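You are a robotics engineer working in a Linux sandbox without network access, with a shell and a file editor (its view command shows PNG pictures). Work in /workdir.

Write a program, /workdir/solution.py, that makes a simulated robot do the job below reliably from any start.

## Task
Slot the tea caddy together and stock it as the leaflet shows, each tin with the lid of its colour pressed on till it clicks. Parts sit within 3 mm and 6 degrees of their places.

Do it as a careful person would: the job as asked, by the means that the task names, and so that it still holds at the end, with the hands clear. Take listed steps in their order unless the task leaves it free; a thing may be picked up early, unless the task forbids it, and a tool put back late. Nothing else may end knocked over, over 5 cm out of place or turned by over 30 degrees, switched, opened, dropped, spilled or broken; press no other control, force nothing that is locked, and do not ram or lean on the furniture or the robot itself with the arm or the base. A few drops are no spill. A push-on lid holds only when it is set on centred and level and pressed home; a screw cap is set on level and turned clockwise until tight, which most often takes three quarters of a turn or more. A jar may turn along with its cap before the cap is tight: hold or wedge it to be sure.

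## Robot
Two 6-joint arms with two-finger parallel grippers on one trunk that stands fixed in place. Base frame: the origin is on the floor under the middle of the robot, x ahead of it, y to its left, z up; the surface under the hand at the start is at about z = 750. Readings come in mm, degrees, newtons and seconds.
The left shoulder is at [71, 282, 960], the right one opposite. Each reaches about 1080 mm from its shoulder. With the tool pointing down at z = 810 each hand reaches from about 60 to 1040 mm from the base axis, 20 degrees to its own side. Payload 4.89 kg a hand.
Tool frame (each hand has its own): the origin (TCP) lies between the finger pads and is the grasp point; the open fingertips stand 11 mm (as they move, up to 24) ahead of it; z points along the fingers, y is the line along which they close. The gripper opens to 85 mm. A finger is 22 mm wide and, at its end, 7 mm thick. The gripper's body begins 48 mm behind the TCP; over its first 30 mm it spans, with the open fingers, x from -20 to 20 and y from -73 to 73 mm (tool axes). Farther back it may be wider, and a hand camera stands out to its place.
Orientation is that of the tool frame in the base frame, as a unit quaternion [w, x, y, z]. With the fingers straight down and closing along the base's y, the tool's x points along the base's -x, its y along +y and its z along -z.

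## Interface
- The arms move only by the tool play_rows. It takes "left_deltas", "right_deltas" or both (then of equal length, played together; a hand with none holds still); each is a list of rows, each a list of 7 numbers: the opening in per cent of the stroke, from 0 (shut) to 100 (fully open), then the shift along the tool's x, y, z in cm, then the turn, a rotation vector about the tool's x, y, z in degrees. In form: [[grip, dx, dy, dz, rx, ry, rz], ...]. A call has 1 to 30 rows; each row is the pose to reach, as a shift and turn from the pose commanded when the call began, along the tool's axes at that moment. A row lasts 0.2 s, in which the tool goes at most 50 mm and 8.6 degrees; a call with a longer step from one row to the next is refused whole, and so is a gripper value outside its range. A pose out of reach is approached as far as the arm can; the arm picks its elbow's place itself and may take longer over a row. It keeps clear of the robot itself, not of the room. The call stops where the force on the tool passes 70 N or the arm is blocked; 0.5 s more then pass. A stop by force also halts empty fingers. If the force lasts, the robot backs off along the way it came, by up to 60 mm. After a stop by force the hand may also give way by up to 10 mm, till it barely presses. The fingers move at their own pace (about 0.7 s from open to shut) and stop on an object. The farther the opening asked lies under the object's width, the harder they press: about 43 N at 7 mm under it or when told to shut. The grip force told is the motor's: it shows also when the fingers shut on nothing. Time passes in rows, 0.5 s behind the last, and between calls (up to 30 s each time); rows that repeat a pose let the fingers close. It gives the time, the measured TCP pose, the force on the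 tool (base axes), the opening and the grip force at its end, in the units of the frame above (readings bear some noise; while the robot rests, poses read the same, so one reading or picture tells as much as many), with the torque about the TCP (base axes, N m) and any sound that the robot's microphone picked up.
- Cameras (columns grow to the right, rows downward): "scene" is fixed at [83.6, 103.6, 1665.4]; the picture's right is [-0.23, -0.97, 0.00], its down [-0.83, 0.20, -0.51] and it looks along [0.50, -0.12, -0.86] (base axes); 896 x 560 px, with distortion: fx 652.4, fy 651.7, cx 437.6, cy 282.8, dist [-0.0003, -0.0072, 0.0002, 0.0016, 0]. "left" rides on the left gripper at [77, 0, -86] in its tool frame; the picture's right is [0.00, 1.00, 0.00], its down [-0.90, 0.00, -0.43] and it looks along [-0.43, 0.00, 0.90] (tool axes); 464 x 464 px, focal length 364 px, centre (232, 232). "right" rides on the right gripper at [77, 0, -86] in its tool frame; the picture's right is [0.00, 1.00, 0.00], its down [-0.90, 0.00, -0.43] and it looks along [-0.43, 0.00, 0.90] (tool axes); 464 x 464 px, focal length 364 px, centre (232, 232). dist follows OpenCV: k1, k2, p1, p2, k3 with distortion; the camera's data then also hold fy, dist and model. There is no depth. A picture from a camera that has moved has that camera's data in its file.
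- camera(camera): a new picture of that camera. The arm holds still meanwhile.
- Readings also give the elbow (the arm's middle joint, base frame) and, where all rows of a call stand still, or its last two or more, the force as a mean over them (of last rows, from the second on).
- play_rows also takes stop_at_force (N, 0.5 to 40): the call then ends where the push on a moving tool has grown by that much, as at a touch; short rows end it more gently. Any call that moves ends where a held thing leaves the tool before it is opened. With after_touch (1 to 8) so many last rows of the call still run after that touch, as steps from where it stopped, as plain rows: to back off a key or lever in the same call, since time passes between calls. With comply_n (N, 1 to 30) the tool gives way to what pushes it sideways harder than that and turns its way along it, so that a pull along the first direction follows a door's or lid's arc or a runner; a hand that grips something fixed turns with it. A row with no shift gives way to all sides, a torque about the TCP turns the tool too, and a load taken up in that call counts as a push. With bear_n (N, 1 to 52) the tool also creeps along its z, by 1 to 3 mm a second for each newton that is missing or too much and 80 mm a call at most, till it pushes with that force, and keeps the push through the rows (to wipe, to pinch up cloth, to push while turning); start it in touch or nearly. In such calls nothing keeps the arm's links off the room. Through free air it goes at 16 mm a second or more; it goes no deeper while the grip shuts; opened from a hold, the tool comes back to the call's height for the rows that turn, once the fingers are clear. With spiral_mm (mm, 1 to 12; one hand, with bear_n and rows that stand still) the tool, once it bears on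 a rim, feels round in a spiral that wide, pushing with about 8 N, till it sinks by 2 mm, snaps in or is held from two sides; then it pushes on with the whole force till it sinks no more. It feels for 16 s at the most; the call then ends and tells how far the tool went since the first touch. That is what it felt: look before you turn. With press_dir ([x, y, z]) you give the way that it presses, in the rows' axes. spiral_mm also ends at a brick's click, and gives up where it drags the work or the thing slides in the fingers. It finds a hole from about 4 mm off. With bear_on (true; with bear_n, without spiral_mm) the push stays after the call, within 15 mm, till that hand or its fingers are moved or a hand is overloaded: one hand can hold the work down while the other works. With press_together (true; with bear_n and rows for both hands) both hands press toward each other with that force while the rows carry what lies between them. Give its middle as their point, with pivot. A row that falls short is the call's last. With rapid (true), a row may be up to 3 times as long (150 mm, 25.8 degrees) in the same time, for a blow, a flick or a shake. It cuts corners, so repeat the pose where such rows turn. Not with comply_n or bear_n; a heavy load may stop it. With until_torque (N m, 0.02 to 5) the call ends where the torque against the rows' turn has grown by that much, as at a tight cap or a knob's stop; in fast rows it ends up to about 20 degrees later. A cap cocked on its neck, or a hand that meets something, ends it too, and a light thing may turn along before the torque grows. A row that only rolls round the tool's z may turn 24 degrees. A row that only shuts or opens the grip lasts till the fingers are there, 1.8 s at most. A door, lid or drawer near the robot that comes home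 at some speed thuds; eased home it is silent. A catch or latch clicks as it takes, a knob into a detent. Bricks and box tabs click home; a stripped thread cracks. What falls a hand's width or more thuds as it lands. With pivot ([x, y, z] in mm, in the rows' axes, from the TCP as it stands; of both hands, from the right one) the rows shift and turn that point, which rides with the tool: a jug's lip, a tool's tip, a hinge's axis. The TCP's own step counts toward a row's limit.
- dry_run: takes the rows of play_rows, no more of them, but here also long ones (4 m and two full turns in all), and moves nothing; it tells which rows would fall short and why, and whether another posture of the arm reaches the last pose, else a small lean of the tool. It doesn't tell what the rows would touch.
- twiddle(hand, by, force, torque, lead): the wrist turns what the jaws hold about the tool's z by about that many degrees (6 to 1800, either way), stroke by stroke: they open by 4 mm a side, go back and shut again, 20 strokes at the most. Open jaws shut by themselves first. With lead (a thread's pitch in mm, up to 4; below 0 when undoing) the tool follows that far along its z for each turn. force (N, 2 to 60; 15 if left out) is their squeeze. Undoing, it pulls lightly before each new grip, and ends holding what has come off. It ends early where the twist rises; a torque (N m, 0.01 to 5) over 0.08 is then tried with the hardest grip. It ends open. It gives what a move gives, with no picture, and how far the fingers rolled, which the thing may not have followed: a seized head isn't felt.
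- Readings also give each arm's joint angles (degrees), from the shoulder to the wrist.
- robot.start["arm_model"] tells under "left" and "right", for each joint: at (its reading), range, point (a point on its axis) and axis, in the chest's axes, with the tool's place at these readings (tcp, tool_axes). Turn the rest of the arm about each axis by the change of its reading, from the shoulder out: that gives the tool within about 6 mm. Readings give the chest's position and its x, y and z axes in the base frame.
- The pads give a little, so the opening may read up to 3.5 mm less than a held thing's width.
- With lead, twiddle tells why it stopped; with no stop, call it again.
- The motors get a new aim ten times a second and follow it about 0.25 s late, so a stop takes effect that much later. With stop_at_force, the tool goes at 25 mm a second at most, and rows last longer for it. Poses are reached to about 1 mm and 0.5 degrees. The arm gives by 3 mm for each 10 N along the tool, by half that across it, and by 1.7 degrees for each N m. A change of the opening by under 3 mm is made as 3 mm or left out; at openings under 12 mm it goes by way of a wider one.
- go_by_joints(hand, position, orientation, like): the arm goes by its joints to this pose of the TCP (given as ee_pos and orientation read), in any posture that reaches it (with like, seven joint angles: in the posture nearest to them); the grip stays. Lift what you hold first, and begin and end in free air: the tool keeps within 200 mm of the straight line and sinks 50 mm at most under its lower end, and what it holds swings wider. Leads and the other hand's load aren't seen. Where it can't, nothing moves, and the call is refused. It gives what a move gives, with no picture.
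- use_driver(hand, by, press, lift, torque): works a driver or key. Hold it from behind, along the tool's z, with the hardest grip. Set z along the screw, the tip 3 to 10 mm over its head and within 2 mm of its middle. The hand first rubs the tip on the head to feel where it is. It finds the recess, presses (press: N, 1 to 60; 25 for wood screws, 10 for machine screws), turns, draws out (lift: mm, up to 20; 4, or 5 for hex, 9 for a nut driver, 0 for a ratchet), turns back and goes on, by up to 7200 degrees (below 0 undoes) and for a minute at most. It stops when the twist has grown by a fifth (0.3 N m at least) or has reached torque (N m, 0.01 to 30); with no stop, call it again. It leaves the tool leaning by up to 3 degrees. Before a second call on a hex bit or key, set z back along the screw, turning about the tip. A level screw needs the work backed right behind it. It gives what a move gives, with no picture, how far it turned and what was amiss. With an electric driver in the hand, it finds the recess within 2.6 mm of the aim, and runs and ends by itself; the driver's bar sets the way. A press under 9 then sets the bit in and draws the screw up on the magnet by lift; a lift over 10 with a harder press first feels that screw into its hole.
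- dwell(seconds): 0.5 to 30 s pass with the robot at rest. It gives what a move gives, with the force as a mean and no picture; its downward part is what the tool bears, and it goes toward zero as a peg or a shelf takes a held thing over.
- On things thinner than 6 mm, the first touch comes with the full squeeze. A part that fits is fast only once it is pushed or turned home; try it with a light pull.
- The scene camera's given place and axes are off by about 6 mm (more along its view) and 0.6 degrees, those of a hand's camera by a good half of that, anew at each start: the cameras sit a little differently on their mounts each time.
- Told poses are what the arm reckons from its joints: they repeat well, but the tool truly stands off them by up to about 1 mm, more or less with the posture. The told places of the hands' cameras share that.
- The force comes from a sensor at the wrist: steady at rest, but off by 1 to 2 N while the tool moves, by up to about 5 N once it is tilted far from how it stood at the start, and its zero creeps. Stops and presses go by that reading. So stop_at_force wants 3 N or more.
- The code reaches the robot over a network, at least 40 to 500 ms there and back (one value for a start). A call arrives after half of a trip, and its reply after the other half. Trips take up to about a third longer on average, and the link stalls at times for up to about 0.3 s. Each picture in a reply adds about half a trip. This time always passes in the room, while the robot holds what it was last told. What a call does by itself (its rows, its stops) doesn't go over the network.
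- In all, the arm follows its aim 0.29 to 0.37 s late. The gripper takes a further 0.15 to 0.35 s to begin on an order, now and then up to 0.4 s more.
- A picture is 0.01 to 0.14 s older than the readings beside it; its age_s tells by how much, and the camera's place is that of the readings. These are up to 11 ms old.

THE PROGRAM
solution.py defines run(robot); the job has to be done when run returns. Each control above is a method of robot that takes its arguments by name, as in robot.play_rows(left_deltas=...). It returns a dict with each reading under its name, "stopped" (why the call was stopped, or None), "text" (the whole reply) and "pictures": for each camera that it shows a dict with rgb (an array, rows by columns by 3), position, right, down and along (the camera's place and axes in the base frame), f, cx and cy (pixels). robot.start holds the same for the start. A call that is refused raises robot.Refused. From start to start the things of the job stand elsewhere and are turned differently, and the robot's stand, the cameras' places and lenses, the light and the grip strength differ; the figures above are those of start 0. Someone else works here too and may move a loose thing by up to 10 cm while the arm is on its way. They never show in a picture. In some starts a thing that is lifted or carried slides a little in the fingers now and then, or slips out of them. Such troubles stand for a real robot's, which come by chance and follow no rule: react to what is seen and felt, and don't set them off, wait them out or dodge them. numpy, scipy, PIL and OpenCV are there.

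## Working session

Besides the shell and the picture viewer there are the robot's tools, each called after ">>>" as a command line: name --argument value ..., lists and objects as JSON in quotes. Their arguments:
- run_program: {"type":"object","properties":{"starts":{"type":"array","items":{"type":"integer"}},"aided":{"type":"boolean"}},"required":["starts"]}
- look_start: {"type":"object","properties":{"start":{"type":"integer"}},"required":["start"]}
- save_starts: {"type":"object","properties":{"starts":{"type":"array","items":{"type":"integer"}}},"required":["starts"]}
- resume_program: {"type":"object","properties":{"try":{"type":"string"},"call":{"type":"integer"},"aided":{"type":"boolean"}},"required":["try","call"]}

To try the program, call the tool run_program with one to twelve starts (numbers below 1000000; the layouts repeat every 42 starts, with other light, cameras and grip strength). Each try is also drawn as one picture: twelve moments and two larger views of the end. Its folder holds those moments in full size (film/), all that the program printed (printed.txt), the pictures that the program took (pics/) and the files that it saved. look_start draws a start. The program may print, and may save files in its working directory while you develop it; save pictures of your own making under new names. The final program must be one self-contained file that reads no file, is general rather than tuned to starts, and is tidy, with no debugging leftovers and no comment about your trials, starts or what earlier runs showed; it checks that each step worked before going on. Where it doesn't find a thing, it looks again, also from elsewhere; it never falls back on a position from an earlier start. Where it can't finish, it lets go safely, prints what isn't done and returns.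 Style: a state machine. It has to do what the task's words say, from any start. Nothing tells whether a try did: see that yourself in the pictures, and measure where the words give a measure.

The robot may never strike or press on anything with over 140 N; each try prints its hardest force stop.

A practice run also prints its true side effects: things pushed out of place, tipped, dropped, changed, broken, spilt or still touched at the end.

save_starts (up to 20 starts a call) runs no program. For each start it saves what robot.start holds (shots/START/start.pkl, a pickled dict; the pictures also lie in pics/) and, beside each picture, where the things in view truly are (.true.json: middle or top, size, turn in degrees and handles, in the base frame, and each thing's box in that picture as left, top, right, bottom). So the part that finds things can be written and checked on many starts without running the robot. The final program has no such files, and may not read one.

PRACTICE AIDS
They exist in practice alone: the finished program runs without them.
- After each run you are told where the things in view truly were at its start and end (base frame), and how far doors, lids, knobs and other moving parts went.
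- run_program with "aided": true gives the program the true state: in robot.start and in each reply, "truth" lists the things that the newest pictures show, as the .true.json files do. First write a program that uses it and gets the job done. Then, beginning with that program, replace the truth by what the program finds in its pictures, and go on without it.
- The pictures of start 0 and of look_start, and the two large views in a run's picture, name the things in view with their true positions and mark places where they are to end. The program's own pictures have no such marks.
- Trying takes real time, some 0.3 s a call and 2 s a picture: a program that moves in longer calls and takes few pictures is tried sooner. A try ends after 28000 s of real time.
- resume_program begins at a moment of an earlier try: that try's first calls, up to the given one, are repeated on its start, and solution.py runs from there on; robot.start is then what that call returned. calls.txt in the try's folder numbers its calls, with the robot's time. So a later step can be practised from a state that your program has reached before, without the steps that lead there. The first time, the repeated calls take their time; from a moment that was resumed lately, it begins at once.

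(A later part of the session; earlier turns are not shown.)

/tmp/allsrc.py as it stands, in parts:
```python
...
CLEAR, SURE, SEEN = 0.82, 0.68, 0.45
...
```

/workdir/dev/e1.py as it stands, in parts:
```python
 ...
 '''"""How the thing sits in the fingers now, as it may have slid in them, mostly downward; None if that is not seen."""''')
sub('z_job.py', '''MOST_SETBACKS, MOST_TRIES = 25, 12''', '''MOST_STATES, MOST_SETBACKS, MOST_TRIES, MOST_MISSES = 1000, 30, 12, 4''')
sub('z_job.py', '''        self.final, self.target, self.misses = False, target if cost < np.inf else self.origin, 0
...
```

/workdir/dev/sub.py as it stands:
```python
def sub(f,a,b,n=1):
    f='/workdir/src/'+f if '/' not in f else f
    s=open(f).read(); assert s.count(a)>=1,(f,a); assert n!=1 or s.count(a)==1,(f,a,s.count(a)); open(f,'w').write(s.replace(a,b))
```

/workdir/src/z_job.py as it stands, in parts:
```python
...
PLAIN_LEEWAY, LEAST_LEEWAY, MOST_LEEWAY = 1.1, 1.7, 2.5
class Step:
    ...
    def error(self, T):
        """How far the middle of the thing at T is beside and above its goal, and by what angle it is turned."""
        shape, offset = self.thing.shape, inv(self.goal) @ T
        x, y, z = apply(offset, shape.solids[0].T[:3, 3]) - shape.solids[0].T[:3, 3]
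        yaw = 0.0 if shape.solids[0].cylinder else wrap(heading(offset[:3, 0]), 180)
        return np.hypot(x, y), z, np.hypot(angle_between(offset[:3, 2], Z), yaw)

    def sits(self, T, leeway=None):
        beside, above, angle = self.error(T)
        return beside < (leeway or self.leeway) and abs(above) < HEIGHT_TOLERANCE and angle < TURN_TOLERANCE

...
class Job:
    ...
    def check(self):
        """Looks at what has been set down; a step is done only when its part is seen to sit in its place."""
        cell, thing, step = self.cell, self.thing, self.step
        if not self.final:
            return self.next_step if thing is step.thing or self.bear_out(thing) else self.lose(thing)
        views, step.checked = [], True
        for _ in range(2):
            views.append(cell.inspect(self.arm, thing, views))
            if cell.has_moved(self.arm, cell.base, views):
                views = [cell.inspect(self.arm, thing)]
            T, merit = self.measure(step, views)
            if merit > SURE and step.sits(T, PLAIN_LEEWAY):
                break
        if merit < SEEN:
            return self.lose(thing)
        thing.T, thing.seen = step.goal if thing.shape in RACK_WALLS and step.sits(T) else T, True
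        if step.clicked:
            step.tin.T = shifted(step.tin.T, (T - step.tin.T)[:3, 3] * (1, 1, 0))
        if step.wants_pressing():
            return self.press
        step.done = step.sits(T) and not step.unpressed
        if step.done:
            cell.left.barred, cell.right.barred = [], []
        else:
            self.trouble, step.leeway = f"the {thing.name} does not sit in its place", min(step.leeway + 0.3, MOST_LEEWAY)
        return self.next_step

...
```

View /workdir/dev/o.png

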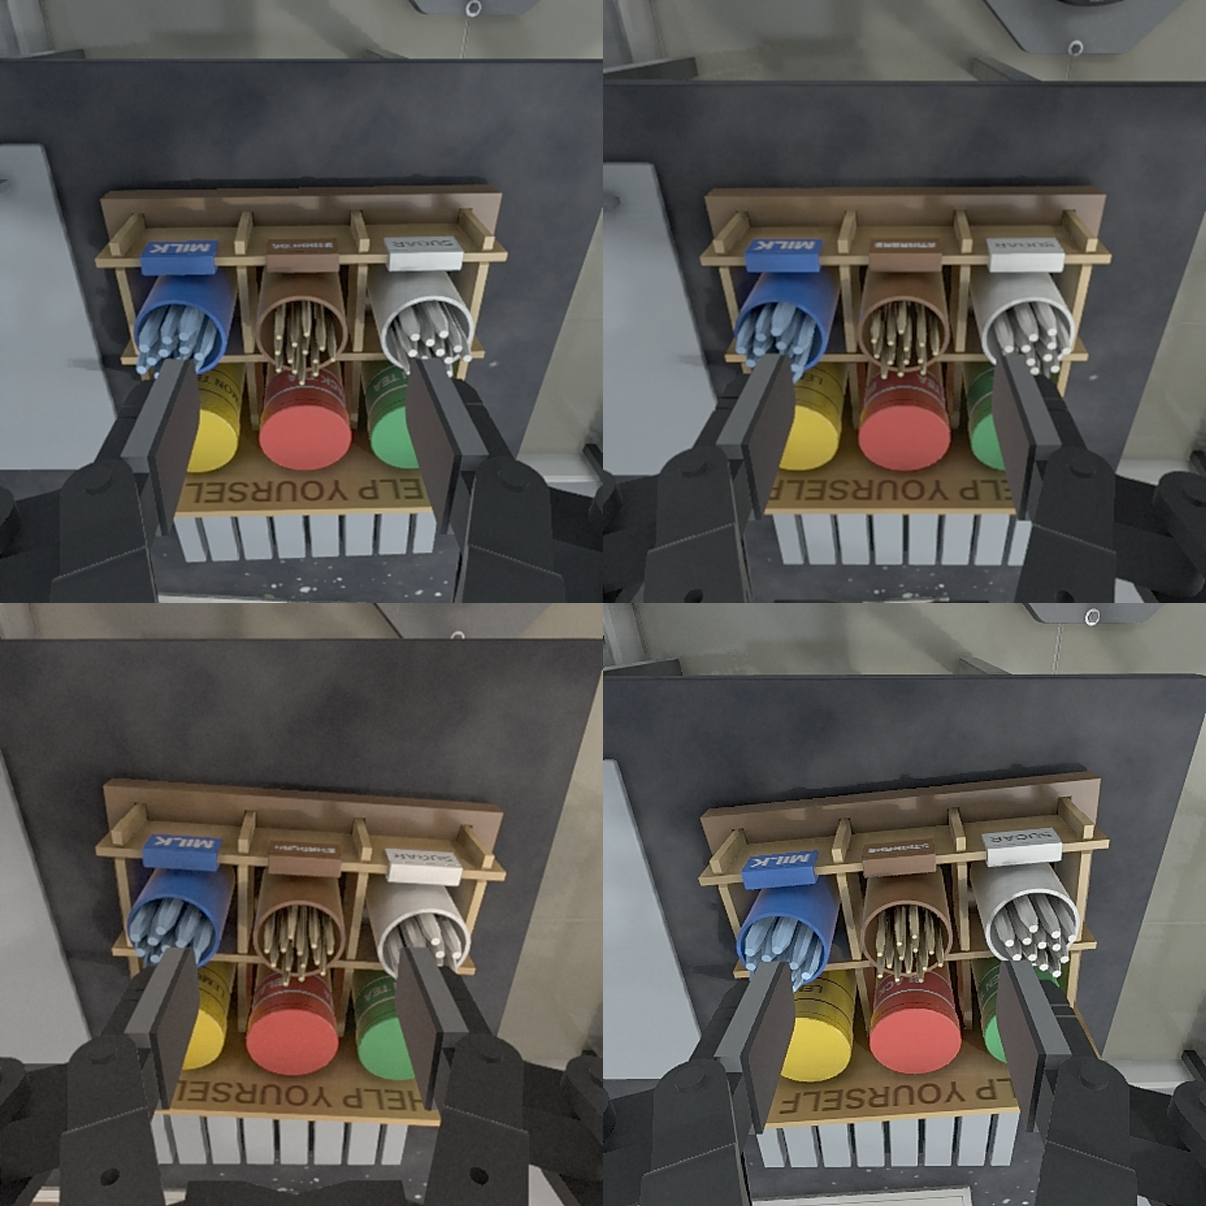

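>>> run_program --starts '[126,127,130,131,132,133,134,135,136,137,138,139]'

```text
start 126: the program ran to its end; ended at 1032 s after 491 calls; force stops 0; side effects: none; picture: runs/035_start126/film.png
truly, at the start (base frame, mm): caddy base middle [447.0, 103.0, 760.0], turned -50.0 degrees; short wall middle [643.0, 262.0, 785.0], turned 45.0 degrees; short wall middle [668.0, 238.0, 785.0], turned 45.0 degrees; short wall middle [692.0, 214.0, 785.0], turned 45.0 degrees; short wall middle [716.0, 189.0, 785.0], turned 45.0 degrees; long wall middle [619.0, 286.0, 780.0], turned 45.0 degrees; long wall middle [595.0, 310.0, 780.0], turned 45.0 degrees; tall wall middle [571.0, 334.0, 810.0], turned 45.0 degrees; green tea tin middle [714.0, -70.0, 793.0], turned -44.0 degrees; red tea tin middle [828.0, -173.0, 790.0], turned -58.0 degrees; yellow tea tin middle [653.0, -11.0, 793.0], turned -44.0 degrees; white pot middle [901.0, 123.0, 794.0], turned 40.0 degrees; white name clip middle [572.0, -199.0, 755.0], turned -84.0 degrees; brown pot middle [725.0, -303.0, 794.0], turned -48.0 degrees; brown name clip middle [870.0, -28.0, 764.0], turned 27.0 degrees; blue pot middle [649.0, -141.0, 800.0], turned 117.0 degrees
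truly, at the end (base frame, mm): caddy base middle [448.0, 104.0, 760.0], turned -51.0 degrees; short wall middle [512.0, 24.0, 787.0], turned 39.0 degrees; short wall middle [469.0, 77.0, 787.0], turned 39.0 degrees; short wall middle [426.0, 130.0, 787.0], turned 39.0 degrees; short wall middle [383.0, 183.0, 787.0], turned 39.0 degrees; long wall middle [395.0, 60.0, 792.0], turned 129.0 degrees; long wall middle [447.0, 103.0, 792.0], turned 129.0 degrees; tall wall middle [500.0, 146.0, 822.0], turned 129.0 degrees; green tea tin middle [432.0, 178.0, 807.0], turned -34.0 degrees; red tea tin middle [475.0, 124.0, 807.0], turned 36.0 degrees; yellow tea tin middle [517.0, 72.0, 807.0], turned -80.0 degrees; white pot middle [378.0, 135.0, 814.0], turned 33.0 degrees; white name clip middle [352.0, 113.0, 807.0], turned -51.0 degrees; brown pot middle [421.0, 81.0, 814.0], turned 63.0 degrees; brown name clip middle [395.0, 61.0, 807.0], turned -51.0 degrees; blue pot middle [464.0, 29.0, 814.0], turned 60.0 degrees
The caddy is put together and stocked.
491 calls recover@446 recover@455 survey@456

start 127: the program ran to its end; ended at 903 s after 418 calls; force stops 0; side effects: none; picture: runs/035_start127/film.png
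truly, at the start (base frame, mm): caddy base middle [518.0, 65.0, 760.0], turned -44.0 degrees; short wall middle [677.0, 228.0, 785.0], turned 48.0 degrees; short wall middle [702.0, 205.0, 785.0], turned 48.0 degrees; short wall middle [728.0, 183.0, 785.0], turned 48.0 degrees; short wall middle [753.0, 160.0, 785.0], turned 48.0 degrees; long wall middle [652.0, 251.0, 780.0], turned 48.0 degrees; long wall middle [627.0, 274.0, 780.0], turned 48.0 degrees; tall wall middle [601.0, 296.0, 810.0], turned 48.0 degrees; green tea tin middle [760.0, -103.0, 793.0], turned -45.0 degrees; red tea tin middle [678.0, -25.0, 793.0], turned 115.0 degrees; yellow tea tin middle [843.0, -38.0, 793.0], turned -132.0 degrees; white pot middle [869.0, 69.0, 794.0], turned -163.0 degrees; white name clip middle [796.0, 3.0, 766.0], turned 22.0 degrees; brown pot middle [983.0, 18.0, 794.0], turned 120.0 degrees; brown name clip middle [771.0, -270.0, 766.0], turned 114.0 degrees; blue pot middle [915.0, -197.0, 794.0], turned 19.0 degrees
truly, at the end (base frame, mm): caddy base middle [517.0, 64.0, 760.0], turned -44.0 degrees; short wall middle [591.0, -7.0, 787.0], turned 46.0 degrees; short wall middle [542.0, 40.0, 787.0], turned 46.0 degrees; short wall middle [492.0, 86.0, 787.0], turned 46.0 degrees; short wall middle [443.0, 134.0, 787.0], turned 46.0 degrees; long wall middle [470.0, 14.0, 792.0], turned 136.0 degrees; long wall middle [517.0, 63.0, 792.0], turned 136.0 degrees; tall wall middle [564.0, 112.0, 822.0], turned 136.0 degrees; green tea tin middle [492.0, 133.0, 807.0], turned -43.0 degrees; red tea tin middle [542.0, 87.0, 807.0], turned 101.0 degrees; yellow tea tin middle [590.0, 40.0, 807.0], turned -84.0 degrees; white pot middle [445.0, 84.0, 814.0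], turned -161.0 degrees; white name clip middle [420.0, 61.0, 807.0], turned -44.0 degrees; brown pot middle [494.0, 37.0, 814.0], turned -164.0 degrees; brown name clip middle [470.0, 14.0, 807.0], turned 136.0 degrees; blue pot middle [543.0, -9.0, 814.0], turned 140.0 degrees
The caddy is put together and stocked.
418 calls

start 130: the program ran to its end; ended at 1030 s after 460 calls; force stops 0; side effects: none; picture: runs/035_start130/film.png
truly, at the start (base frame, mm): caddy base middle [474.0, 92.0, 760.0], turned -45.0 degrees; short wall middle [643.0, 262.0, 785.0], turned 45.0 degrees; short wall middle [668.0, 238.0, 785.0], turned 45.0 degrees; short wall middle [692.0, 214.0, 785.0], turned 45.0 degrees; short wall middle [716.0, 189.0, 785.0], turned 45.0 degrees; long wall middle [619.0, 286.0, 780.0], turned 45.0 degrees; long wall middle [595.0, 310.0, 780.0], turned 45.0 degrees; tall wall middle [571.0, 334.0, 810.0], turned 45.0 degrees; green tea tin middle [725.0, -67.0, 793.0], turned -45.0 degrees; red tea tin middle [817.0, -9.0, 793.0], turned -33.0 degrees; yellow tea tin middle [660.0, 4.0, 793.0], turned 84.0 degrees; white pot middle [983.0, 40.0, 794.0], turned -34.0 degrees; white name clip middle [623.0, -238.0, 755.0], turned -169.0 degrees; brown pot middle [850.0, 147.0, 794.0], turned 139.0 degrees; brown name clip middle [590.0, 153.0, 760.0], turned -169.0 degrees; blue pot middle [725.0, 53.0, 800.0], turned -45.0 degrees
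truly, at the end (base frame, mm): caddy base middle [474.0, 92.0, 760.0], turned -45.0 degrees; short wall middle [546.0, 19.0, 787.0], turned 45.0 degrees; short wall middle [498.0, 68.0, 787.0], turned 45.0 degrees; short wall middle [450.0, 116.0, 787.0], turned 45.0 degrees; short wall middle [402.0, 164.0, 787.0], turned 45.0 degrees; long wall middle [426.0, 43.0, 792.0], turned 135.0 degrees; long wall middle [474.0, 91.0, 792.0], turned 135.0 degrees; tall wall middle [522.0, 140.0, 822.0], turned 135.0 degrees; green tea tin middle [452.0, 164.0, 807.0], turned -46.0 degrees; red tea tin middle [498.0, 116.0, 807.0], turned -33.0 degrees; yellow tea tin middle [547.0, 68.0, 807.0], turned 84.0 degrees; white pot middle [402.0, 116.0, 814.0], turned 26.0 degrees; white name clip middle [378.0, 92.0, 807.0], turned 135.0 degrees; brown pot middle [451.0, 67.0, 814.0], turned 124.0 degrees; brown name clip middle [426.0, 44.0, 807.0], turned -45.0 degrees; blue pot middle [498.0, 19.0, 814.0], turned -45.0 degrees
The caddy is put together and stocked.
460 calls replan@229

start 131: the program ran to its end; ended at 1221 s after 508 calls; force stops 0; side effects: none; picture: runs/035_start131/film.png
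truly, at the start (base frame, mm): caddy base middle [500.0, 87.0, 760.0], turned -42.0 degrees; short wall middle [688.0, 233.0, 785.0], turned 46.0 degrees; short wall middle [712.0, 209.0, 785.0], turned 46.0 degrees; short wall middle [737.0, 185.0, 785.0], turned 46.0 degrees; short wall middle [761.0, 162.0, 785.0], turned 46.0 degrees; long wall middle [664.0, 257.0, 780.0], turned 46.0 degrees; long wall middle [640.0, 280.0, 780.0], turned 46.0 degrees; tall wall middle [615.0, 304.0, 810.0], turned 46.0 degrees; green tea tin middle [760.0, -103.0, 793.0], turned -45.0 degrees; red tea tin middle [873.0, -212.0, 787.0], turned 158.0 degrees; yellow tea tin middle [549.0, -161.0, 790.0], turned 36.0 degrees; white pot middle [774.0, -233.0, 800.0], turned 105.0 degrees; white name clip middle [869.0, 49.0, 760.0], turned -125.0 degrees; brown pot middle [967.0, 24.0, 794.0], turned 61.0 degrees; brown name clip middle [628.0, -230.0, 755.0], turned 143.0 degrees; blue pot middle [871.0, 165.0, 794.0], turned -13.0 degrees
truly, at the end (base frame, mm): caddy base middle [499.0, 87.0, 760.0], turned -42.0 degrees; short wall middle [576.0, 19.0, 787.0], turned 48.0 degrees; short wall middle [525.0, 65.0, 787.0], turned 48.0 degrees; short wall middle [474.0, 110.0, 787.0], turned 48.0 degrees; short wall middle [423.0, 155.0, 787.0], turned 48.0 degrees; long wall middle [454.0, 36.0, 792.0], turned 138.0 degrees; long wall middle [499.0, 87.0, 792.0], turned -41.0 degrees; tall wall middle [545.0, 138.0, 822.0], turned -41.0 degrees; green tea tin middle [471.0, 157.0, 807.0], turned -41.0 degrees; red tea tin middle [522.0, 113.0, 807.0], turned -64.0 degrees; yellow tea tin middle [573.0, 67.0, 807.0], turned 24.0 degrees; white pot middle [425.0, 106.0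, 814.0], turned 152.0 degrees; white name clip middle [403.0, 81.0, 807.0], turned -42.0 degrees; brown pot middle [477.0, 61.0, 814.0], turned 34.0 degrees; brown name clip middle [454.0, 36.0, 807.0], turned -41.0 degrees; blue pot middle [527.0, 16.0, 814.0], turned -9.0 degrees
The caddy is put together and stocked.
508 calls recover@394 survey@398

start 132: the program ran to its end; ended at 936 s after 446 calls; force stops 0; side effects: none; picture: runs/035_start132/film.png
truly, at the start (base frame, mm): caddy base middle [562.0, 71.0, 760.0], turned -47.0 degrees; short wall middle [748.0, 226.0, 785.0], turned 47.0 degrees; short wall middle [773.0, 203.0, 785.0], turned 47.0 degrees; short wall middle [798.0, 180.0, 785.0], turned 47.0 degrees; short wall middle [823.0, 157.0, 785.0], turned 47.0 degrees; long wall middle [723.0, 250.0, 780.0], turned 47.0 degrees; long wall middle [698.0, 273.0, 780.0], turned 47.0 degrees; tall wall middle [674.0, 296.0, 810.0], turned 47.0 degrees; green tea tin middle [816.0, -105.0, 793.0], turned -44.0 degrees; red tea tin middle [916.0, 107.0, 787.0], turned -175.0 degrees; yellow tea tin middle [706.0, -107.0, 793.0], turned 171.0 degrees; white pot middle [1028.0, -125.0, 794.0], turned 158.0 degrees; white name clip middle [666.0, -189.0, 766.0], turned 10.0 degrees; brown pot middle [739.0, -32.0, 800.0], turned 46.0 degrees; brown name clip middle [898.0, 33.0, 760.0], turned 110.0 degrees; blue pot middle [1019.0, -19.0, 794.0], turned -113.0 degrees
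truly, at the end (base frame, mm): caddy base middle [562.0, 71.0, 760.0], turned -47.0 degrees; short wall middle [632.0, -3.0, 787.0], turned 43.0 degrees; short wall middle [586.0, 46.0, 787.0], turned 43.0 degrees; short wall middle [539.0, 96.0, 787.0], turned 43.0 degrees; short wall middle [493.0, 145.0, 787.0], turned 43.0 degrees; long wall middle [513.0, 24.0, 792.0], turned 133.0 degrees; long wall middle [562.0, 71.0, 792.0], turned 133.0 degrees; tall wall middle [612.0, 117.0, 822.0], turned 133.0 degrees; green tea tin middle [542.0, 144.0, 807.0], turned -15.0 degrees; red tea tin middle [588.0, 94.0, 807.0], turned -133.0 degrees; yellow tea tin middle [635.0, 44.0, 807.0], turned 138.0 degrees; white pot middle [491.0, 96.0, 814.0], turned 171.0 degrees; white name clip middle [466.0, 74.0, 807.0], turned -47.0 degrees; brown pot middle [538.0, 48.0, 814.0], turned 89.0 degrees; brown name clip middle [512.0, 25.0, 807.0], turned 133.0 degrees; blue pot middle [584.0, -3.0, 814.0], turned -9.0 degrees
The caddy is put together and stocked.
446 calls

start 133: the program ran to its end; ended at 1102 s after 499 calls; force stops 0; side effects: none; picture: runs/035_start133/film.png
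truly, at the start (base frame, mm): caddy base middle [494.0, -71.0, 760.0], turned -41.0 degrees; short wall middle [679.0, 85.0, 785.0], turned 45.0 degrees; short wall middle [703.0, 61.0, 785.0], turned 45.0 degrees; short wall middle [727.0, 37.0, 785.0], turned 45.0 degrees; short wall middle [751.0, 13.0, 785.0], turned 45.0 degrees; long wall middle [655.0, 109.0, 780.0], turned 45.0 degrees; long wall middle [631.0, 133.0, 780.0], turned 45.0 degrees; tall wall middle [607.0, 157.0, 810.0], turned 45.0 degrees; green tea tin middle [760.0, -244.0, 793.0], turned -45.0 degrees; red tea tin middle [968.0, -73.0, 787.0], turned 22.0 degrees; yellow tea tin middle [711.0, -98.0, 792.0], turned -140.0 degrees; white pot middle [960.0, -233.0, 794.0], turned 140.0 degrees; white name clip middle [607.0, -353.0, 755.0], turned 121.0 degrees; brown pot middle [845.0, -228.0, 800.0], turned -44.0 degrees; brown name clip middle [774.0, -384.0, 766.0], turned 148.0 degrees; blue pot middle [864.0, -142.0, 794.0], turned 58.0 degrees
truly, at the end (base frame, mm): caddy base middle [493.0, -71.0, 760.0], turned -41.0 degrees; short wall middle [571.0, -138.0, 787.0], turned 49.0 degrees; short wall middle [520.0, -93.0, 787.0], turned 49.0 degrees; short wall middle [468.0, -49.0, 787.0], turned 49.0 degrees; short wall middle [417.0, -4.0, 787.0], turned 49.0 degrees; long wall middle [449.0, -123.0, 792.0], turned 139.0 degrees; long wall middle [494.0, -71.0, 792.0], turned 139.0 degrees; tall wall middle [539.0, -20.0, 823.0], turned 139.0 degrees; green tea tin middle [466.0, -1.0, 807.0], turned -131.0 degrees; red tea tin middle [518.0, -46.0, 807.0], turned 115.0 degrees; yellow tea tin middle [568.0, -90.0, 807.0], turned 134.0 degrees; white pot middle [419.0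, -52.0, 814.0], turned -155.0 degrees; white name clip middle [397.0, -78.0, 807.0], turned -41.0 degrees; brown pot middle [472.0, -96.0, 814.0], turned -85.0 degrees; brown name clip middle [448.0, -123.0, 807.0], turned 139.0 degrees; blue pot middle [523.0, -141.0, 814.0], turned 16.0 degrees
The caddy is put together and stocked.
499 calls

start 134: the program ran to its end; ended at 1036 s after 450 calls; force stops 0; side effects: none; picture: runs/035_start134/film.png
truly, at the start (base frame, mm): caddy base middle [452.0, 100.0, 760.0], turned -45.0 degrees; short wall middle [649.0, 265.0, 785.0], turned 41.0 degrees; short wall middle [671.0, 239.0, 785.0], turned 41.0 degrees; short wall middle [694.0, 213.0, 785.0], turned 41.0 degrees; short wall middle [716.0, 188.0, 785.0], turned 41.0 degrees; long wall middle [627.0, 290.0, 780.0], turned 41.0 degrees; long wall middle [604.0, 316.0, 780.0], turned 41.0 degrees; tall wall middle [582.0, 342.0, 810.0], turned 41.0 degrees; green tea tin middle [725.0, -67.0, 793.0], turned -45.0 degrees; red tea tin middle [757.0, -240.0, 791.0], turned -37.0 degrees; yellow tea tin middle [522.0, -137.0, 790.0], turned -36.0 degrees; white pot middle [839.0, -177.0, 797.0], turned -92.0 degrees; white name clip middle [922.0, -24.0, 760.0], turned -153.0 degrees; brown pot middle [980.0, 51.0, 794.0], turned -141.0 degrees; brown name clip middle [906.0, 170.0, 760.0], turned 37.0 degrees; blue pot middle [828.0, 180.0, 794.0], turned 27.0 degrees
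truly, at the end (base frame, mm): caddy base middle [453.0, 101.0, 760.0], turned -45.0 degrees; short wall middle [526.0, 29.0, 787.0], turned 45.0 degrees; short wall middle [478.0, 77.0, 787.0], turned 45.0 degrees; short wall middle [429.0, 125.0, 787.0], turned 45.0 degrees; short wall middle [381.0, 173.0, 787.0], turned 45.0 degrees; long wall middle [406.0, 53.0, 792.0], turned -45.0 degrees; long wall middle [454.0, 101.0, 792.0], turned -45.0 degrees; tall wall middle [501.0, 150.0, 822.0], turned -45.0 degrees; green tea tin middle [431.0, 174.0, 807.0], turned -45.0 degrees; red tea tin middle [478.0, 124.0, 807.0], turned 98.0 degrees; yellow tea tin middle [526.0, 77.0, 807.0], turned -50.0 degrees; white pot middle [381.0, 125.0, 814.0], turned -17.0 degrees; white name clip middle [358.0, 101.0, 807.0], turned -45.0 degrees; brown pot middle [430.0, 76.0, 814.0], turned -50.0 degrees; brown name clip middle [406.0, 54.0, 807.0], turned -45.0 degrees; blue pot middle [478.0, 29.0, 814.0], turned 42.0 degrees
The caddy is put together and stocked.
450 calls

start 135: the program ran to its end; ended at 1152 s after 497 calls; force stops 0; side effects: none; picture: runs/035_start135/film.png
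truly, at the start (base frame, mm): caddy base middle [474.0, 21.0, 760.0], turned -45.0 degrees; short wall middle [643.0, 191.0, 785.0], turned 45.0 degrees; short wall middle [668.0, 167.0, 785.0], turned 45.0 degrees; short wall middle [692.0, 143.0, 785.0], turned 45.0 degrees; short wall middle [716.0, 119.0, 785.0], turned 45.0 degrees; long wall middle [619.0, 215.0, 780.0], turned 45.0 degrees; long wall middle [595.0, 239.0, 780.0], turned 45.0 degrees; tall wall middle [571.0, 263.0, 810.0], turned 45.0 degrees; green tea tin middle [725.0, -138.0, 793.0], turned -45.0 degrees; red tea tin middle [821.0, -285.0, 787.0], turned -62.0 degrees; yellow tea tin middle [952.0, -56.0, 787.0], turned -112.0 degrees; white pot middle [786.0, -202.0, 800.0], turned 57.0 degrees; white name clip middle [499.0, -168.0, 755.0], turned 56.0 degrees; brown pot middle [899.0, 82.0, 794.0], turned 26.0 degrees; brown name clip middle [436.0, -132.0, 760.0], turned -65.0 degrees; blue pot middle [761.0, -44.0, 800.0], turned -16.0 degrees
truly, at the end (base frame, mm): caddy base middle [474.0, 21.0, 760.0], turned -45.0 degrees; short wall middle [546.0, -52.0, 787.0], turned 45.0 degrees; short wall middle [498.0, -3.0, 787.0], turned 45.0 degrees; short wall middle [450.0, 45.0, 787.0], turned 45.0 degrees; short wall middle [403.0, 94.0, 787.0], turned 45.0 degrees; long wall middle [426.0, -27.0, 792.0], turned 135.0 degrees; long wall middle [474.0, 20.0, 792.0], turned 135.0 degrees; tall wall middle [523.0, 69.0, 822.0], turned 135.0 degrees; green tea tin middle [452.0, 94.0, 807.0], turned -76.0 degrees; red tea tin middle [498.0, 45.0, 807.0], turned 57.0 degrees; yellow tea tin middle [547.0, -4.0, 807.0], turned -23.0 degrees; white pot middle [403.0, 44.0,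 814.0], turned -4.0 degrees; white name clip middle [380.0, 20.0, 807.0], turned -46.0 degrees; brown pot middle [451.0, -3.0, 814.0], turned 71.0 degrees; brown name clip middle [427.0, -28.0, 807.0], turned 134.0 degrees; blue pot middle [498.0, -51.0, 814.0], turned -1.0 degrees
The caddy is put together and stocked.
497 calls recover@116

start 136: the program ran to its end; ended at 941 s after 447 calls; force stops 0; side effects: none; picture: runs/035_start136/film.png
truly, at the start (base frame, mm): caddy base middle [464.0, 105.0, 760.0], turned -45.0 degrees; short wall middle [636.0, 257.0, 785.0], turned 43.0 degrees; short wall middle [659.0, 232.0, 785.0], turned 43.0 degrees; short wall middle [682.0, 208.0, 785.0], turned 43.0 degrees; short wall middle [706.0, 183.0, 785.0], turned 43.0 degrees; long wall middle [612.0, 282.0, 780.0], turned 43.0 degrees; long wall middle [589.0, 307.0, 780.0], turned 43.0 degrees; tall wall middle [566.0, 331.0, 810.0], turned 43.0 degrees; green tea tin middle [725.0, -67.0, 793.0], turned -45.0 degrees; red tea tin middle [925.0, 73.0, 787.0], turned 83.0 degrees; yellow tea tin middle [686.0, -292.0, 791.0], turned -46.0 degrees; white pot middle [806.0, -95.0, 800.0], turned 34.0 degrees; white name clip middle [970.0, 20.0, 760.0], turned 12.0 degrees; brown pot middle [810.0, 35.0, 798.0], turned -72.0 degrees; brown name clip middle [768.0, 142.0, 760.0], turned 172.0 degrees; blue pot middle [833.0, -190.0, 794.0], turned -126.0 degrees
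truly, at the end (base frame, mm): caddy base middle [465.0, 106.0, 760.0], turned -45.0 degrees; short wall middle [536.0, 34.0, 787.0], turned 44.0 degrees; short wall middle [489.0, 82.0, 787.0], turned 44.0 degrees; short wall middle [442.0, 131.0, 787.0], turned 44.0 degrees; short wall middle [394.0, 180.0, 787.0], turned 44.0 degrees; long wall middle [417.0, 59.0, 792.0], turned -46.0 degrees; long wall middle [465.0, 107.0, 792.0], turned -46.0 degrees; tall wall middle [514.0, 154.0, 822.0], turned -46.0 degrees; green tea tin middle [443.0, 179.0, 807.0], turned -31.0 degrees; red tea tin middle [491.0, 130.0, 807.0], turned 83.0 degrees; yellow tea tin middle [537.0, 81.0, 807.0], turned 117.0 degrees; white pot middle [395.0, 132.0, 814.0], turned -12.0 degrees; white name clip middle [370.0, 107.0, 807.0], turned 134.0 degrees; brown pot middle [441.0, 83.0, 814.0], turned -28.0 degrees; brown name clip middle [416.0, 60.0, 807.0], turned 134.0 degrees; blue pot middle [489.0, 34.0, 814.0], turned -7.0 degrees
The caddy is put together and stocked.
447 calls

start 137: the program ran to its end; ended at 1181 s after 486 calls; force stops 0; side effects: none; picture: runs/035_start137/film.png
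truly, at the start (base frame, mm): caddy base middle [452.0, 172.0, 760.0], turned -39.0 degrees; short wall middle [643.0, 332.0, 785.0], turned 45.0 degrees; short wall middle [668.0, 308.0, 785.0], turned 45.0 degrees; short wall middle [692.0, 284.0, 785.0], turned 45.0 degrees; short wall middle [716.0, 260.0, 785.0], turned 45.0 degrees; long wall middle [619.0, 356.0, 780.0], turned 45.0 degrees; long wall middle [595.0, 380.0, 780.0], turned 45.0 degrees; tall wall middle [571.0, 404.0, 810.0], turned 45.0 degrees; green tea tin middle [725.0, 4.0, 793.0], turned -45.0 degrees; red tea tin middle [705.0, -234.0, 790.0], turned -102.0 degrees; yellow tea tin middle [665.0, 64.0, 793.0], turned -45.0 degrees; white pot middle [899.0, -42.0, 794.0], turned -105.0 degrees; white name clip middle [583.0, 235.0, 760.0], turned -61.0 degrees; brown pot middle [932.0, 129.0, 794.0], turned -88.0 degrees; brown name clip middle [648.0, -127.0, 766.0], turned 162.0 degrees; blue pot middle [692.0, 136.0, 800.0], turned -55.0 degrees
truly, at the end (base frame, mm): caddy base middle [452.0, 172.0, 760.0], turned -39.0 degrees; short wall middle [532.0, 109.0, 787.0], turned 52.0 degrees; short wall middle [478.0, 151.0, 787.0], turned 52.0 degrees; short wall middle [425.0, 194.0, 787.0], turned 52.0 degrees; short wall middle [372.0, 236.0, 787.0], turned 52.0 degrees; long wall middle [410.0, 119.0, 792.0], turned -39.0 degrees; long wall middle [452.0, 173.0, 792.0], turned -38.0 degrees; tall wall middle [494.0, 226.0, 822.0], turned -39.0 degrees; green tea tin middle [421.0, 242.0, 807.0], turned -33.0 degrees; red tea tin middle [474.0, 199.0, 807.0], turned 55.0 degrees; yellow tea tin middle [527.0, 157.0, 807.0], turned 4.0 degrees; white pot middle [378.0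, 188.0, 814.0], turned -68.0 degrees; white name clip middle [357.0, 161.0, 807.0], turned 142.0 degrees; brown pot middle [431.0, 146.0, 814.0], turned -21.0 degrees; brown name clip middle [409.0, 120.0, 807.0], turned 142.0 degrees; blue pot middle [484.0, 103.0, 814.0], turned -33.0 degrees
The caddy is put together and stocked.
486 calls replan@97 recover@286 recover@327 survey@331

start 138: the program ran to its end; ended at 1226 s after 485 calls; force stops 0; side effects: none; picture: runs/035_start138/film.png
truly, at the start (base frame, mm): caddy base middle [477.0, -41.0, 760.0], turned -38.0 degrees; short wall middle [641.0, 123.0, 785.0], turned 41.0 degrees; short wall middle [663.0, 97.0, 785.0], turned 41.0 degrees; short wall middle [686.0, 71.0, 785.0], turned 41.0 degrees; short wall middle [708.0, 45.0, 785.0], turned 41.0 degrees; long wall middle [619.0, 149.0, 780.0], turned 41.0 degrees; long wall middle [597.0, 174.0, 780.0], turned 41.0 degrees; tall wall middle [575.0, 200.0, 810.0], turned 41.0 degrees; green tea tin middle [725.0, -209.0, 793.0], turned -45.0 degrees; red tea tin middle [917.0, -194.0, 790.0], turned -54.0 degrees; yellow tea tin middle [899.0, -63.0, 787.0], turned 104.0 degrees; white pot middle [842.0, -133.0, 798.0], turned 146.0 degrees; white name clip middle [849.0, -243.0, 766.0], turned 21.0 degrees; brown pot middle [654.0, -141.0, 800.0], turned 38.0 degrees; brown name clip middle [530.0, -283.0, 755.0], turned 98.0 degrees; blue pot middle [848.0, -326.0, 794.0], turned 149.0 degrees
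truly, at the end (base frame, mm): caddy base middle [477.0, -41.0, 760.0], turned -38.0 degrees; short wall middle [558.0, -103.0, 787.0], turned 52.0 degrees; short wall middle [504.0, -61.0, 787.0], turned 52.0 degrees; short wall middle [451.0, -19.0, 787.0], turned 52.0 degrees; short wall middle [397.0, 23.0, 787.0], turned 52.0 degrees; long wall middle [435.0, -94.0, 792.0], turned -38.0 degrees; long wall middle [477.0, -41.0, 792.0], turned -38.0 degrees; tall wall middle [519.0, 13.0, 823.0], turned -38.0 degrees; green tea tin middle [446.0, 28.0, 807.0], turned -30.0 degrees; red tea tin middle [500.0, -13.0, 807.0], turned 28.0 degrees; yellow tea tin middle [553.0, -57.0, 807.0], turned -129.0 degrees; white pot middle [403.0, -25.0, 814.0], turned -177.0 degrees; white name clip middle [382.0, -53.0, 807.0], turned -38.0 degrees; brown pot middle [457.0, -67.0, 814.0], turned 16.0 degrees; brown name clip middle [435.0, -94.0, 807.0], turned 142.0 degrees; blue pot middle [510.0, -109.0, 814.0], turned -84.0 degrees
The caddy is put together and stocked.
485 calls replan@240 survey@292

start 139: the program ran to its end; ended at 982 s after 448 calls; force stops 0; side effects: none; picture: runs/035_start139/film.png
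truly, at the start (base frame, mm): caddy base middle [475.0, 55.0, 760.0], turned -49.0 degrees; short wall middle [652.0, 201.0, 785.0], turned 44.0 degrees; short wall middle [676.0, 177.0, 785.0], turned 44.0 degrees; short wall middle [700.0, 153.0, 785.0], turned 44.0 degrees; short wall middle [724.0, 128.0, 785.0], turned 44.0 degrees; long wall middle [628.0, 225.0, 780.0], turned 44.0 degrees; long wall middle [604.0, 250.0, 780.0], turned 44.0 degrees; tall wall middle [581.0, 274.0, 810.0], turned 44.0 degrees; green tea tin middle [725.0, -138.0, 793.0], turned -45.0 degrees; red tea tin middle [750.0, -219.0, 793.0], turned -45.0 degrees; yellow tea tin middle [735.0, 16.0, 793.0], turned -21.0 degrees; white pot middle [834.0, -164.0, 800.0], turned -128.0 degrees; white name clip middle [603.0, -281.0, 755.0], turned -66.0 degrees; brown pot middle [901.0, -49.0, 794.0], turned 13.0 degrees; brown name clip middle [790.0, -93.0, 766.0], turned -171.0 degrees; blue pot middle [826.0, 79.0, 794.0], turned -166.0 degrees
truly, at the end (base frame, mm): caddy base middle [476.0, 55.0, 760.0], turned -49.0 degrees; short wall middle [543.0, -22.0, 787.0], turned 41.0 degrees; short wall middle [499.0, 30.0, 787.0], turned 41.0 degrees; short wall middle [454.0, 82.0, 787.0], turned 41.0 degrees; short wall middle [410.0, 133.0, 787.0], turned 41.0 degrees; long wall middle [425.0, 11.0, 792.0], turned 131.0 degrees; long wall middle [476.0, 56.0, 792.0], turned 131.0 degrees; tall wall middle [527.0, 100.0, 822.0], turned 131.0 degrees; green tea tin middle [459.0, 130.0, 807.0], turned -49.0 degrees; red tea tin middle [503.0, 79.0, 807.0], turned 26.0 degrees; yellow tea tin middle [547.0, 27.0, 807.0], turned -55.0 degrees; white pot middle [406.0, 84.0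, 814.0], turned 153.0 degrees; white name clip middle [380.0, 63.0, 807.0], turned -49.0 degrees; brown pot middle [451.0, 32.0, 814.0], turned 83.0 degrees; brown name clip middle [425.0, 11.0, 807.0], turned 131.0 degrees; blue pot middle [495.0, -18.0, 814.0], turned -156.0 degrees
The caddy is put together and stocked.
448 calls
```

```bash
cd /workdir/dev; cp -r ../src src_v8; python sum.py 35; mv truth.txt truth_old.txt; cat > truth.txt <<'EOF'
35 126 512 24 469 77 426 130 383 183 395 60 447 103 500 146 432 178 475 124 517 72 378 135 352 113 421 81 395 61 464 29
35 127 591 -7 542 40 492 86 443 134 470 14 517 63 564 112 492 133 542 87 590 40 445 84 420 61 494 37 470 14 543 -9
35 130 546 19 498 68 450 116 402 164 426 43 474 91 522 140 452 164 498 116 547 68 402 116 378 92 451 67 426 44 498 19
35 131 576 19 525 65 474 110 423 155 454 36 499 87 545 138 471 157 522 113 573 67 425 106 403 81 477 61 454 36 527 16
35 132 632 -3 586 46 539 96 493 145 513 24 562 71 612 117 542 144 588 94 635 44 491 96 466 74 538 48 512 25 584 -3
35 133 571 -138 520 -93 468 -49 417 -4 449 -123 494 -71 539 -20 466 -1 518 -46 568 -90 419 -52 397 -78 472 -96 448 -123 523 -141
35 134 526 29 478 77 429 125 381 173 406 53 454 101 501 150 431 174 478 124 526 77 381 125 358 101 430 76 406 54 478 29
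35 135 546 -52 498 -3 450 45 403 94 426 -27 474 20 523 69 452 94 498 45 547 -4 403 44 380 20 451 -3 427 -28 498 -51
35 136 536 34 489 82 442 131 394 180 417 59 465 107 514 154 443 179 491 130 537 81 395 132 370 107 441 83 416 60 489 34
35 137 532 109 478 151 425 194 372 236 410 119 452 173 494 226 421 242 474 199 527 157 378 188 357 161 431 146 409 120 484 103
35 138 558 -103 504 -61 451 -19 397 23 435 -94 477 -41 519 13 446 28 500 -13 553 -57 403 -25 382 -53 457 -67 435 -94 510 -109
35 139 543 -22 499 30 454 82 410 133 425 11 476 56 527 100 459 130 503 79 547 27 406 84 380 63 451 32 425 11 495 -18
EOF
python tr.py
```

```text
035_start126 worst 1.4 stopovers 2: green lid off 1.9,1.4,0.6; yellow lid off 2.0,0.0,0.0; recover@446 blue pot slipped; recover@455 blue pot slipped; survey@456 blue pot?; [0.87  90]
035_start127 worst 1.6 stopovers 1: 
035_start130 worst 1.0 stopovers 3: replan@229 white name clip; red lid off 3.6,0.0,0.0
035_start131 worst 1.5 stopovers 3: red lid off 1.8,0.0,0.0; recover@394 fingers missed yellow lid; survey@398 yellow lid?; [0.95 , 0]
035_start132 worst 1.4 stopovers 1: white pot off 1.7,-0.0,0.0
035_start133 worst 1.6 stopovers 2: 
035_start134 worst 1.6 stopovers 2: 
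035_start135 worst 1.7 stopovers 3: recover@116 short wall slipped; blue name clip off 2.6,0.0,0.2; red lid off 2.0,0.0,0.0
035_start136 worst 1.3 stopovers 2: yellow tin off 2.3,-0.0,0.0
035_start137 worst 1.6 stopovers 1: replan@97 short wall; short wall off 2.7,4.7,3.6; tall wall grope; long wall 201 stopped in row 2 (left hand): it sank and bears again, or is held from two sid; recover@286 green tin slipped; recover@327 a finger met something beside yellow tin; survey@331 yellow tin?; [0.88 , 0]; yellow lid off 2.3,0.0,0.0
035_start138 worst 1.6 stopovers 2: replan@240 brown name clip; survey@292 green tin?; [0.85 , 0]
035_start139 worst 1.0 stopovers 2: 
126 true [1.2 1.4 0.3 0.4 0.3 0.8 0.7 0.1] meas err [0.6 0.6 0.4 0.6 0.4 0.3 0.2 0.5]
127 true [1.8 1.7 0.9 1.6 0.9 1.6 0.2 0.7] meas err [0.6 0.3 0.6 0.6 0.5 0.1 0.5 0.3]
130 true [2.  0.4 1.  0.4 0.4 1.2 0.5 0.4] meas err [1.1 0.1 0.3 0.6 0.8 0.6 0.5 0.6]
131 true [0.8 0.5 0.4 1.4 0.7 0.8 0.4 0.8] meas err [0.4 0.3 0.6 0.9 0.6 0.7 0.2 0.6]
132 true [1.4 0.8 1.4 1.1 0.3 0.5 1.1 1. ] meas err [2.  0.5 0.5 0.5 0.4 0.5 0.7 0.4]
133 true [1.  1.8 0.4 1.4 1.1 0.9 1.5 0.4] meas err [0.3 0.2 0.2 0.8 1.  0.2 0.8 0.3]
134 true [2.1 1.4 0.6 0.4 0.7 1.  1.2 0.2] meas err [1.1 0.2 0.3 0.4 0.2 0.1 0.8 0.2]
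135 true [1.4 0.6 0.8 1.6 2.5 1.  1.7 0.5] meas err [0.3 0.9 0.2 0.6 0.9 0.4 1.2 0.4]
136 true [0.8 1.4 0.7 1.5 1.3 0.1 0.9 0.7] meas err [0.4 0.5 0.6 0.6 1.  0.2 0.3 0.2]
137 true [1.4 1.  0.7 0.6 0.8 0.3 1.  0.7] meas err [0.2 0.4 0.7 0.6 0.3 0.3 0.2 0.8]
138 true [1.3 1.8 1.9 0.2 1.2 0.7 0.4 0.2] meas err [0.6 0.7 0.4 0.4 1.  0.5 0.7 0.2]
139 true [1.5 1.4 0.8 1.  0.4 1.6 0.4 0. ] meas err [1.  0.5 0.2 0.5 0.1 0.7 0.5 0.3]
true mean
[[ 0.76  0.7   0.6   0.3   0.3   0.59 -0.26  0.2 ]
 [ 0.85  0.51  0.16 -0.23 -0.14  0.02  0.01 -0.15]]
sd
[[0.42 0.79 0.51 0.77 0.9  0.53 0.72 0.3 ]
 [0.81 0.55 0.49 0.68 0.45 0.54 0.56 0.42]]
meas-true mean
[[-0.22 -0.01 -0.14  0.01 -0.12 -0.13 -0.    0.04]
 [-0.4  -0.18  0.13  0.27  0.19  0.02  0.07  0.09]]
sd
[[0.42 0.28 0.28 0.38 0.47 0.32 0.45 0.22]
 [0.6  0.34 0.29 0.38 0.44 0.26 0.44 0.37]]
```

```bash
cd /workdir && awk '/^sight/{n++} n>=2 && n<=12' runs/035_start137/log.txt | cut -c1-130 | grep -v "fit_level\|   fit " | head -80; echo; sed -n '/sight green lid/,/sight red lid/p' runs/035_start132/log.txt | cut -c1-150
```

```text
sight short wall call 69 pic 28 t 162 
   plan left final 4.6 lean 0 open 16.0
   fit_held [-0.2, 0.3, 0.4]
   feel 6 True -0.7 [1.8, -1.2, 0.2]
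   feel 18 True -0.7 [1.0, -0.7, 0.4]
   error [0.0, 0.0, 0.0] True
sight short wall call 88 pic 32 t 206 
   plan left final 4.6 lean 0 open 16.0
   fit_held [2.1, 7.4, 4.3]
replan short wall call 97 pic 35 t 226 
   fit_held [-0.1, -0.5, 0.0]
   feel 6 True -1.6 [0.6, -0.1, 0.0]
   feel 18 True -1.8 [0.9, 0.0, 0.8]
   error [2.7, 4.7, 3.6] False
sight short wall call 112 pic 38 t 260 
   plan left final 4.6 lean 4 open 16.0
   fit_held [0.2, -0.1, 0.1]
   feel 6 True -0.5 [-0.8, -1.6, 0.6]
   feel 18 True -0.5 [-0.3, -0.9, 0.5]
   error [0.0, 0.0, 0.0] True
sight short wall call 131 pic 42 t 304 
   plan left final 4.6 lean 0 open 16.0
   fit_held [0.6, -0.0, -0.4]
   feel 6 True -0.1 [0.7, 0.2, 2.0]
   feel 18 True -0.3 [0.8, -0.3, 1.4]
   error [0.0, 0.0, 0.0] True
sight long wall call 150 pic 46 t 347 
   plan left final 7.7 lean 0 open 16.0
   fit_held [-0.0, -0.1, -0.0]
   feel 6 True 0.7 [0.9, -0.6, 0.1]
   feel 22 True 0.6 [0.6, -0.8, 1.1]
   error [0.0, -0.0, 0.0] True
sight long wall call 169 pic 50 t 404 
sight tall wall call 171 pic 51 t 409 
   plan left STOPOVER 4.6 lean 0 open 16.0
   fit_held [-0.0, 0.1, -0.2]
   feel 7 True 11.0 [1.4, -0.1, -1.0]
   STOP 183 None []
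   feel 6 True 4.2 [1.2, 0.0, 1.3]
sight long wall call 188 pic 55 t 464 
   plan left final 5.3 lean 0 open 16.0
   fit_held [-0.0, 1.1, -1.0]
   feel 7 True 21.8 [-0.1, 0.5, -0.6]
   STOP 201 stopped in row 2 (left hand): it sank and bears again, or is held from two sides; the commanded pose is now the measur
   feel 6 True 3.7 [0.5, -0.7, -0.3]
   feel 22 True 3.8 [0.5, -0.5, 0.1]
   error [0.0, 0.0, 0.0] True
sight tall wall call 207 pic 59 t 516 
   plan left final 5.2 lean 4 open 16.0
   fit_held [-0.0, 1.1, -0.6]
   feel 6 True 5.7 [0.6, -1.1, 0.6]
   feel 22 True 5.5 [0.4, -0.4, 1.4]
   error [0.0, 0.0, 0.0] True
sight white name clip call 224 pic 63 t 558 
   slot None
   slot 0.016
   plan left final 11.4 lean 28 open 22.0
   fit_held [0.5, 0.3, 3.1]
   feel 6 True 1.8 [1.3, -1.5, 1.5]
   feel 25 True 1.3 [2.4, -1.3, 2.5]
   error [1.0, 0.0, 0.0] True
sight brown name clip call 241 pic 67 t 602 
   slot None
   slot 0.016
   plan left final 7.3 lean 0 open 22.0
   fit_held [-0.4, -0.1, 1.2]
   feel 6 True -0.4 [0.2, -0.3, 0.8]
   feel 25 True -0.9 [0.4, -1.0, 3.0]
   error [1.0, -0.0, 0.1] True

sight green lid call 309 pic 81 t 634 
   fit green lid 1 0.98 [0.5, 0.0]
   busy None
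   busy 1.2
   plan left final 10.1 lean 28 open 65.6
   fit_level 1 0.9 [0.4, 0.0]
   fit green lid 2 0.89 [0.2, 0.0]
   fit_held [-0.0, -0.6, -0.3]
   fit_level 1 0.87 [0.1, 0.0]
   feel 6 True 2.0 [-0.6, 0.5, 1.3]
   heard 322 snap
   feel 22 True 0.6 [-1.1, 0.4, 1.9]
   fit_level 1 0.75 [1.0, 0.0]
   fit green lid 1 0.93 [2.5, 0.4]
   error [0.7, 1.9, 0.4] True
sight red lid call 326 pic 85 t 666 
```

```bash
cd /workdir/dev && cat > e2.py <<'EOF'
from sub import sub
sub('z_job.py','''            if merit > SURE and step.sits(T, PLAIN_LEEWAY):
                break''','''            if merit > SURE and step.sits(T) and np.hypot(*step.error(T)[:2]) < PLAIN_LEEWAY:
                break''')
EOF
python e2.py; cd ..; ./build.sh dev/hook.py; cat src/b_solid.py
```

```text
# ---------------------------------------------------------------- solids

class Solid:
    """A box, or a cylinder about its own z, given by its pose and half sizes."""

    def __init__(self, T, half, cylinder=False):
        self.T, self.half, self.cylinder = T, np.asarray(half, float), cylinder

    def moved(self, T):
        return Solid(T @ self.T, self.half, self.cylinder)

    def local(self, points):
        return (points - self.T[:3, 3]) @ self.T[:3, :3]

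    def distance(self, points):
        q = np.abs(self.local(points))
        if self.cylinder:
            d = np.stack([np.hypot(q[..., 0], q[..., 1]) - self.half[0], q[..., 2] - self.half[2]], -1)
        else:
            d = q - self.half
        return np.linalg.norm(np.maximum(d, 0), axis=-1) + np.minimum(d.max(-1), 0)

    def hides(self, eye, points, grow=0.0):
        """For each point: whether the solid, grown by so much, lies between it and the eye."""
        start, half = self.local(eye), np.maximum(self.half + grow, 0.01)
        way = self.local(points) - start
        way = np.where(np.abs(way) < 1e-9, 1e-9, way)
        one, other = (-half - start) / way, (half - start) / way
        enter, leave = np.minimum(one, other).max(-1), np.maximum(one, other).min(-1)
        if self.cylinder:
            a, b = (way[..., :2] ** 2).sum(-1), way[..., :2] @ start[:2]
            root = np.sqrt(np.maximum(b * b - a * (start[:2] @ start[:2] - half[0] ** 2), 0))
            enter, leave = np.maximum(enter, (-b - root) / a), np.minimum(leave, (-b + root) / a)
        return (enter < leave) & (enter < 1) & (leave > 0)

    def skin(self, spacing):
        """Points on the surface, at most about spacing apart."""
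        steps = [np.linspace(-h, h, max(2, int(np.ceil(2 * h / spacing)) + 1)) for h in self.half]
        grid = np.stack(np.meshgrid(*steps), -1).reshape(-1, 3)
        grid = grid[(np.abs(grid) > self.half - 1e-6).any(1)]
        if self.cylinder:
            grid[:, :2] *= (np.abs(grid[:, :2]).max(1) / np.maximum(np.hypot(*grid[:, :2].T), 1e-9))[:, None]
        return apply(self.T, grid)

    def corners(self):
        return self.skin(self.half[0] / 3 if self.cylinder else np.inf)


def box(low, high):
    low, high = np.array(low, float), np.array(high, float)
    return Solid(pose((low + high) / 2), np.abs(high - low) / 2)


def drum(radius, low, high):
    return Solid(pose((0, 0, (low + high) / 2)), (radius, radius, (high - low) / 2), cylinder=True)


def nearest(points, solids, limit=60.0):
    """The distance of each point from the nearest solid, cut off at limit."""
    found = np.full(points.shape[:-1], limit)
    cloud = points.reshape(-1, 3)
    low, high = cloud.min(0), cloud.max(0)
    for solid in solids:
        extent = np.abs(solid.T[:3, :3]) @ solid.half + limit
        if (solid.T[:3, 3] + extent > low).all() and (solid.T[:3, 3] - extent < high).all():
            found = np.minimum(found, solid.distance(points))
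    return found


# ---------------------------------------------------------------- the gripper

STROKE = 85.0
FINGER_HALF_WIDTH = 11.0
CAMERA_TILT = 25.5
CAMERA_MOUNT = pose((77.0, 0.0, -85.55), turn(-Y * CAMERA_TILT) @ turn(Z * 90))


def fingertip(opening):
    """How far the fingertips stand ahead of the TCP."""
    return np.sqrt(57.15 ** 2 - (opening / 2 - 5) ** 2) - 32.5


def finger_solids(opening):
    """Pads, pad carriers and links of both fingers, in the tool frame."""
    def link(a, b, half_width, half_thickness):
        middle, way = (np.array(a) + b) / 2, np.array(b) - a
        return Solid(pose((0, *middle), turn(X * heading(way))),
                     (half_width, np.linalg.norm(way) / 2 + 3, half_thickness))

    y, tip = opening / 2, fingertip(opening)
    pivot, knuckle = (y + 8.2, tip - 43), (y + 26, tip - 47)
    driver = (np.interp(opening, (0, 52, 85), (57, 62, 63)), np.interp(opening, (0, 52, 85), (-61, -74, -85)))
    one = [box((-FINGER_HALF_WIDTH, y, tip - 37.5), (FINGER_HALF_WIDTH, y + 7, tip)),
           box((-8, y + 7, tip - 40), (8, y + 13, tip - 5)),
           link(pivot, knuckle, 13.5, 6.5), link(knuckle, driver, 13.5, 6.5), link(pivot, (13.2, -75), 19.5, 6.5)]
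    return one + [solid.moved(flat((0, 0, 0), 180)) for solid in one]


PALM_SOLIDS = [box((-20, -25, -64), (20, 25, -48)), box((-20, -43, -97), (20, 43, -64)), drum(38, -160, -97),
               box((-56, -16, -120), (-28, 16, -80)), box((62, -17, -115), (98, 17, -80))]


@functools.lru_cache(maxsize=None)
def hand_points(opening):
    """Points on the hand; the coarser they lie, the more the part is padded."""
    fingers = finger_solids(opening)
    fine = [solid.skin(5.5) for solid in fingers[0:2] + fingers[5:7]]
    coarse = [Solid(solid.T, solid.half + padding, solid.cylinder).skin(spacing)
              for solids, padding, spacing in ((fingers[2:5] + fingers[7:], 1.5, 10), (PALM_SOLIDS, 4, 15)) for solid in solids]
    return np.vstack(fine + coarse)


def jaw_points(opening):
    """Points round the room between the pads."""
    tip = fingertip(opening)
    return box((-FINGER_HALF_WIDTH, -opening / 2, tip - 37.5), (FINGER_HALF_WIDTH, opening / 2, tip)).skin(4.5)
```

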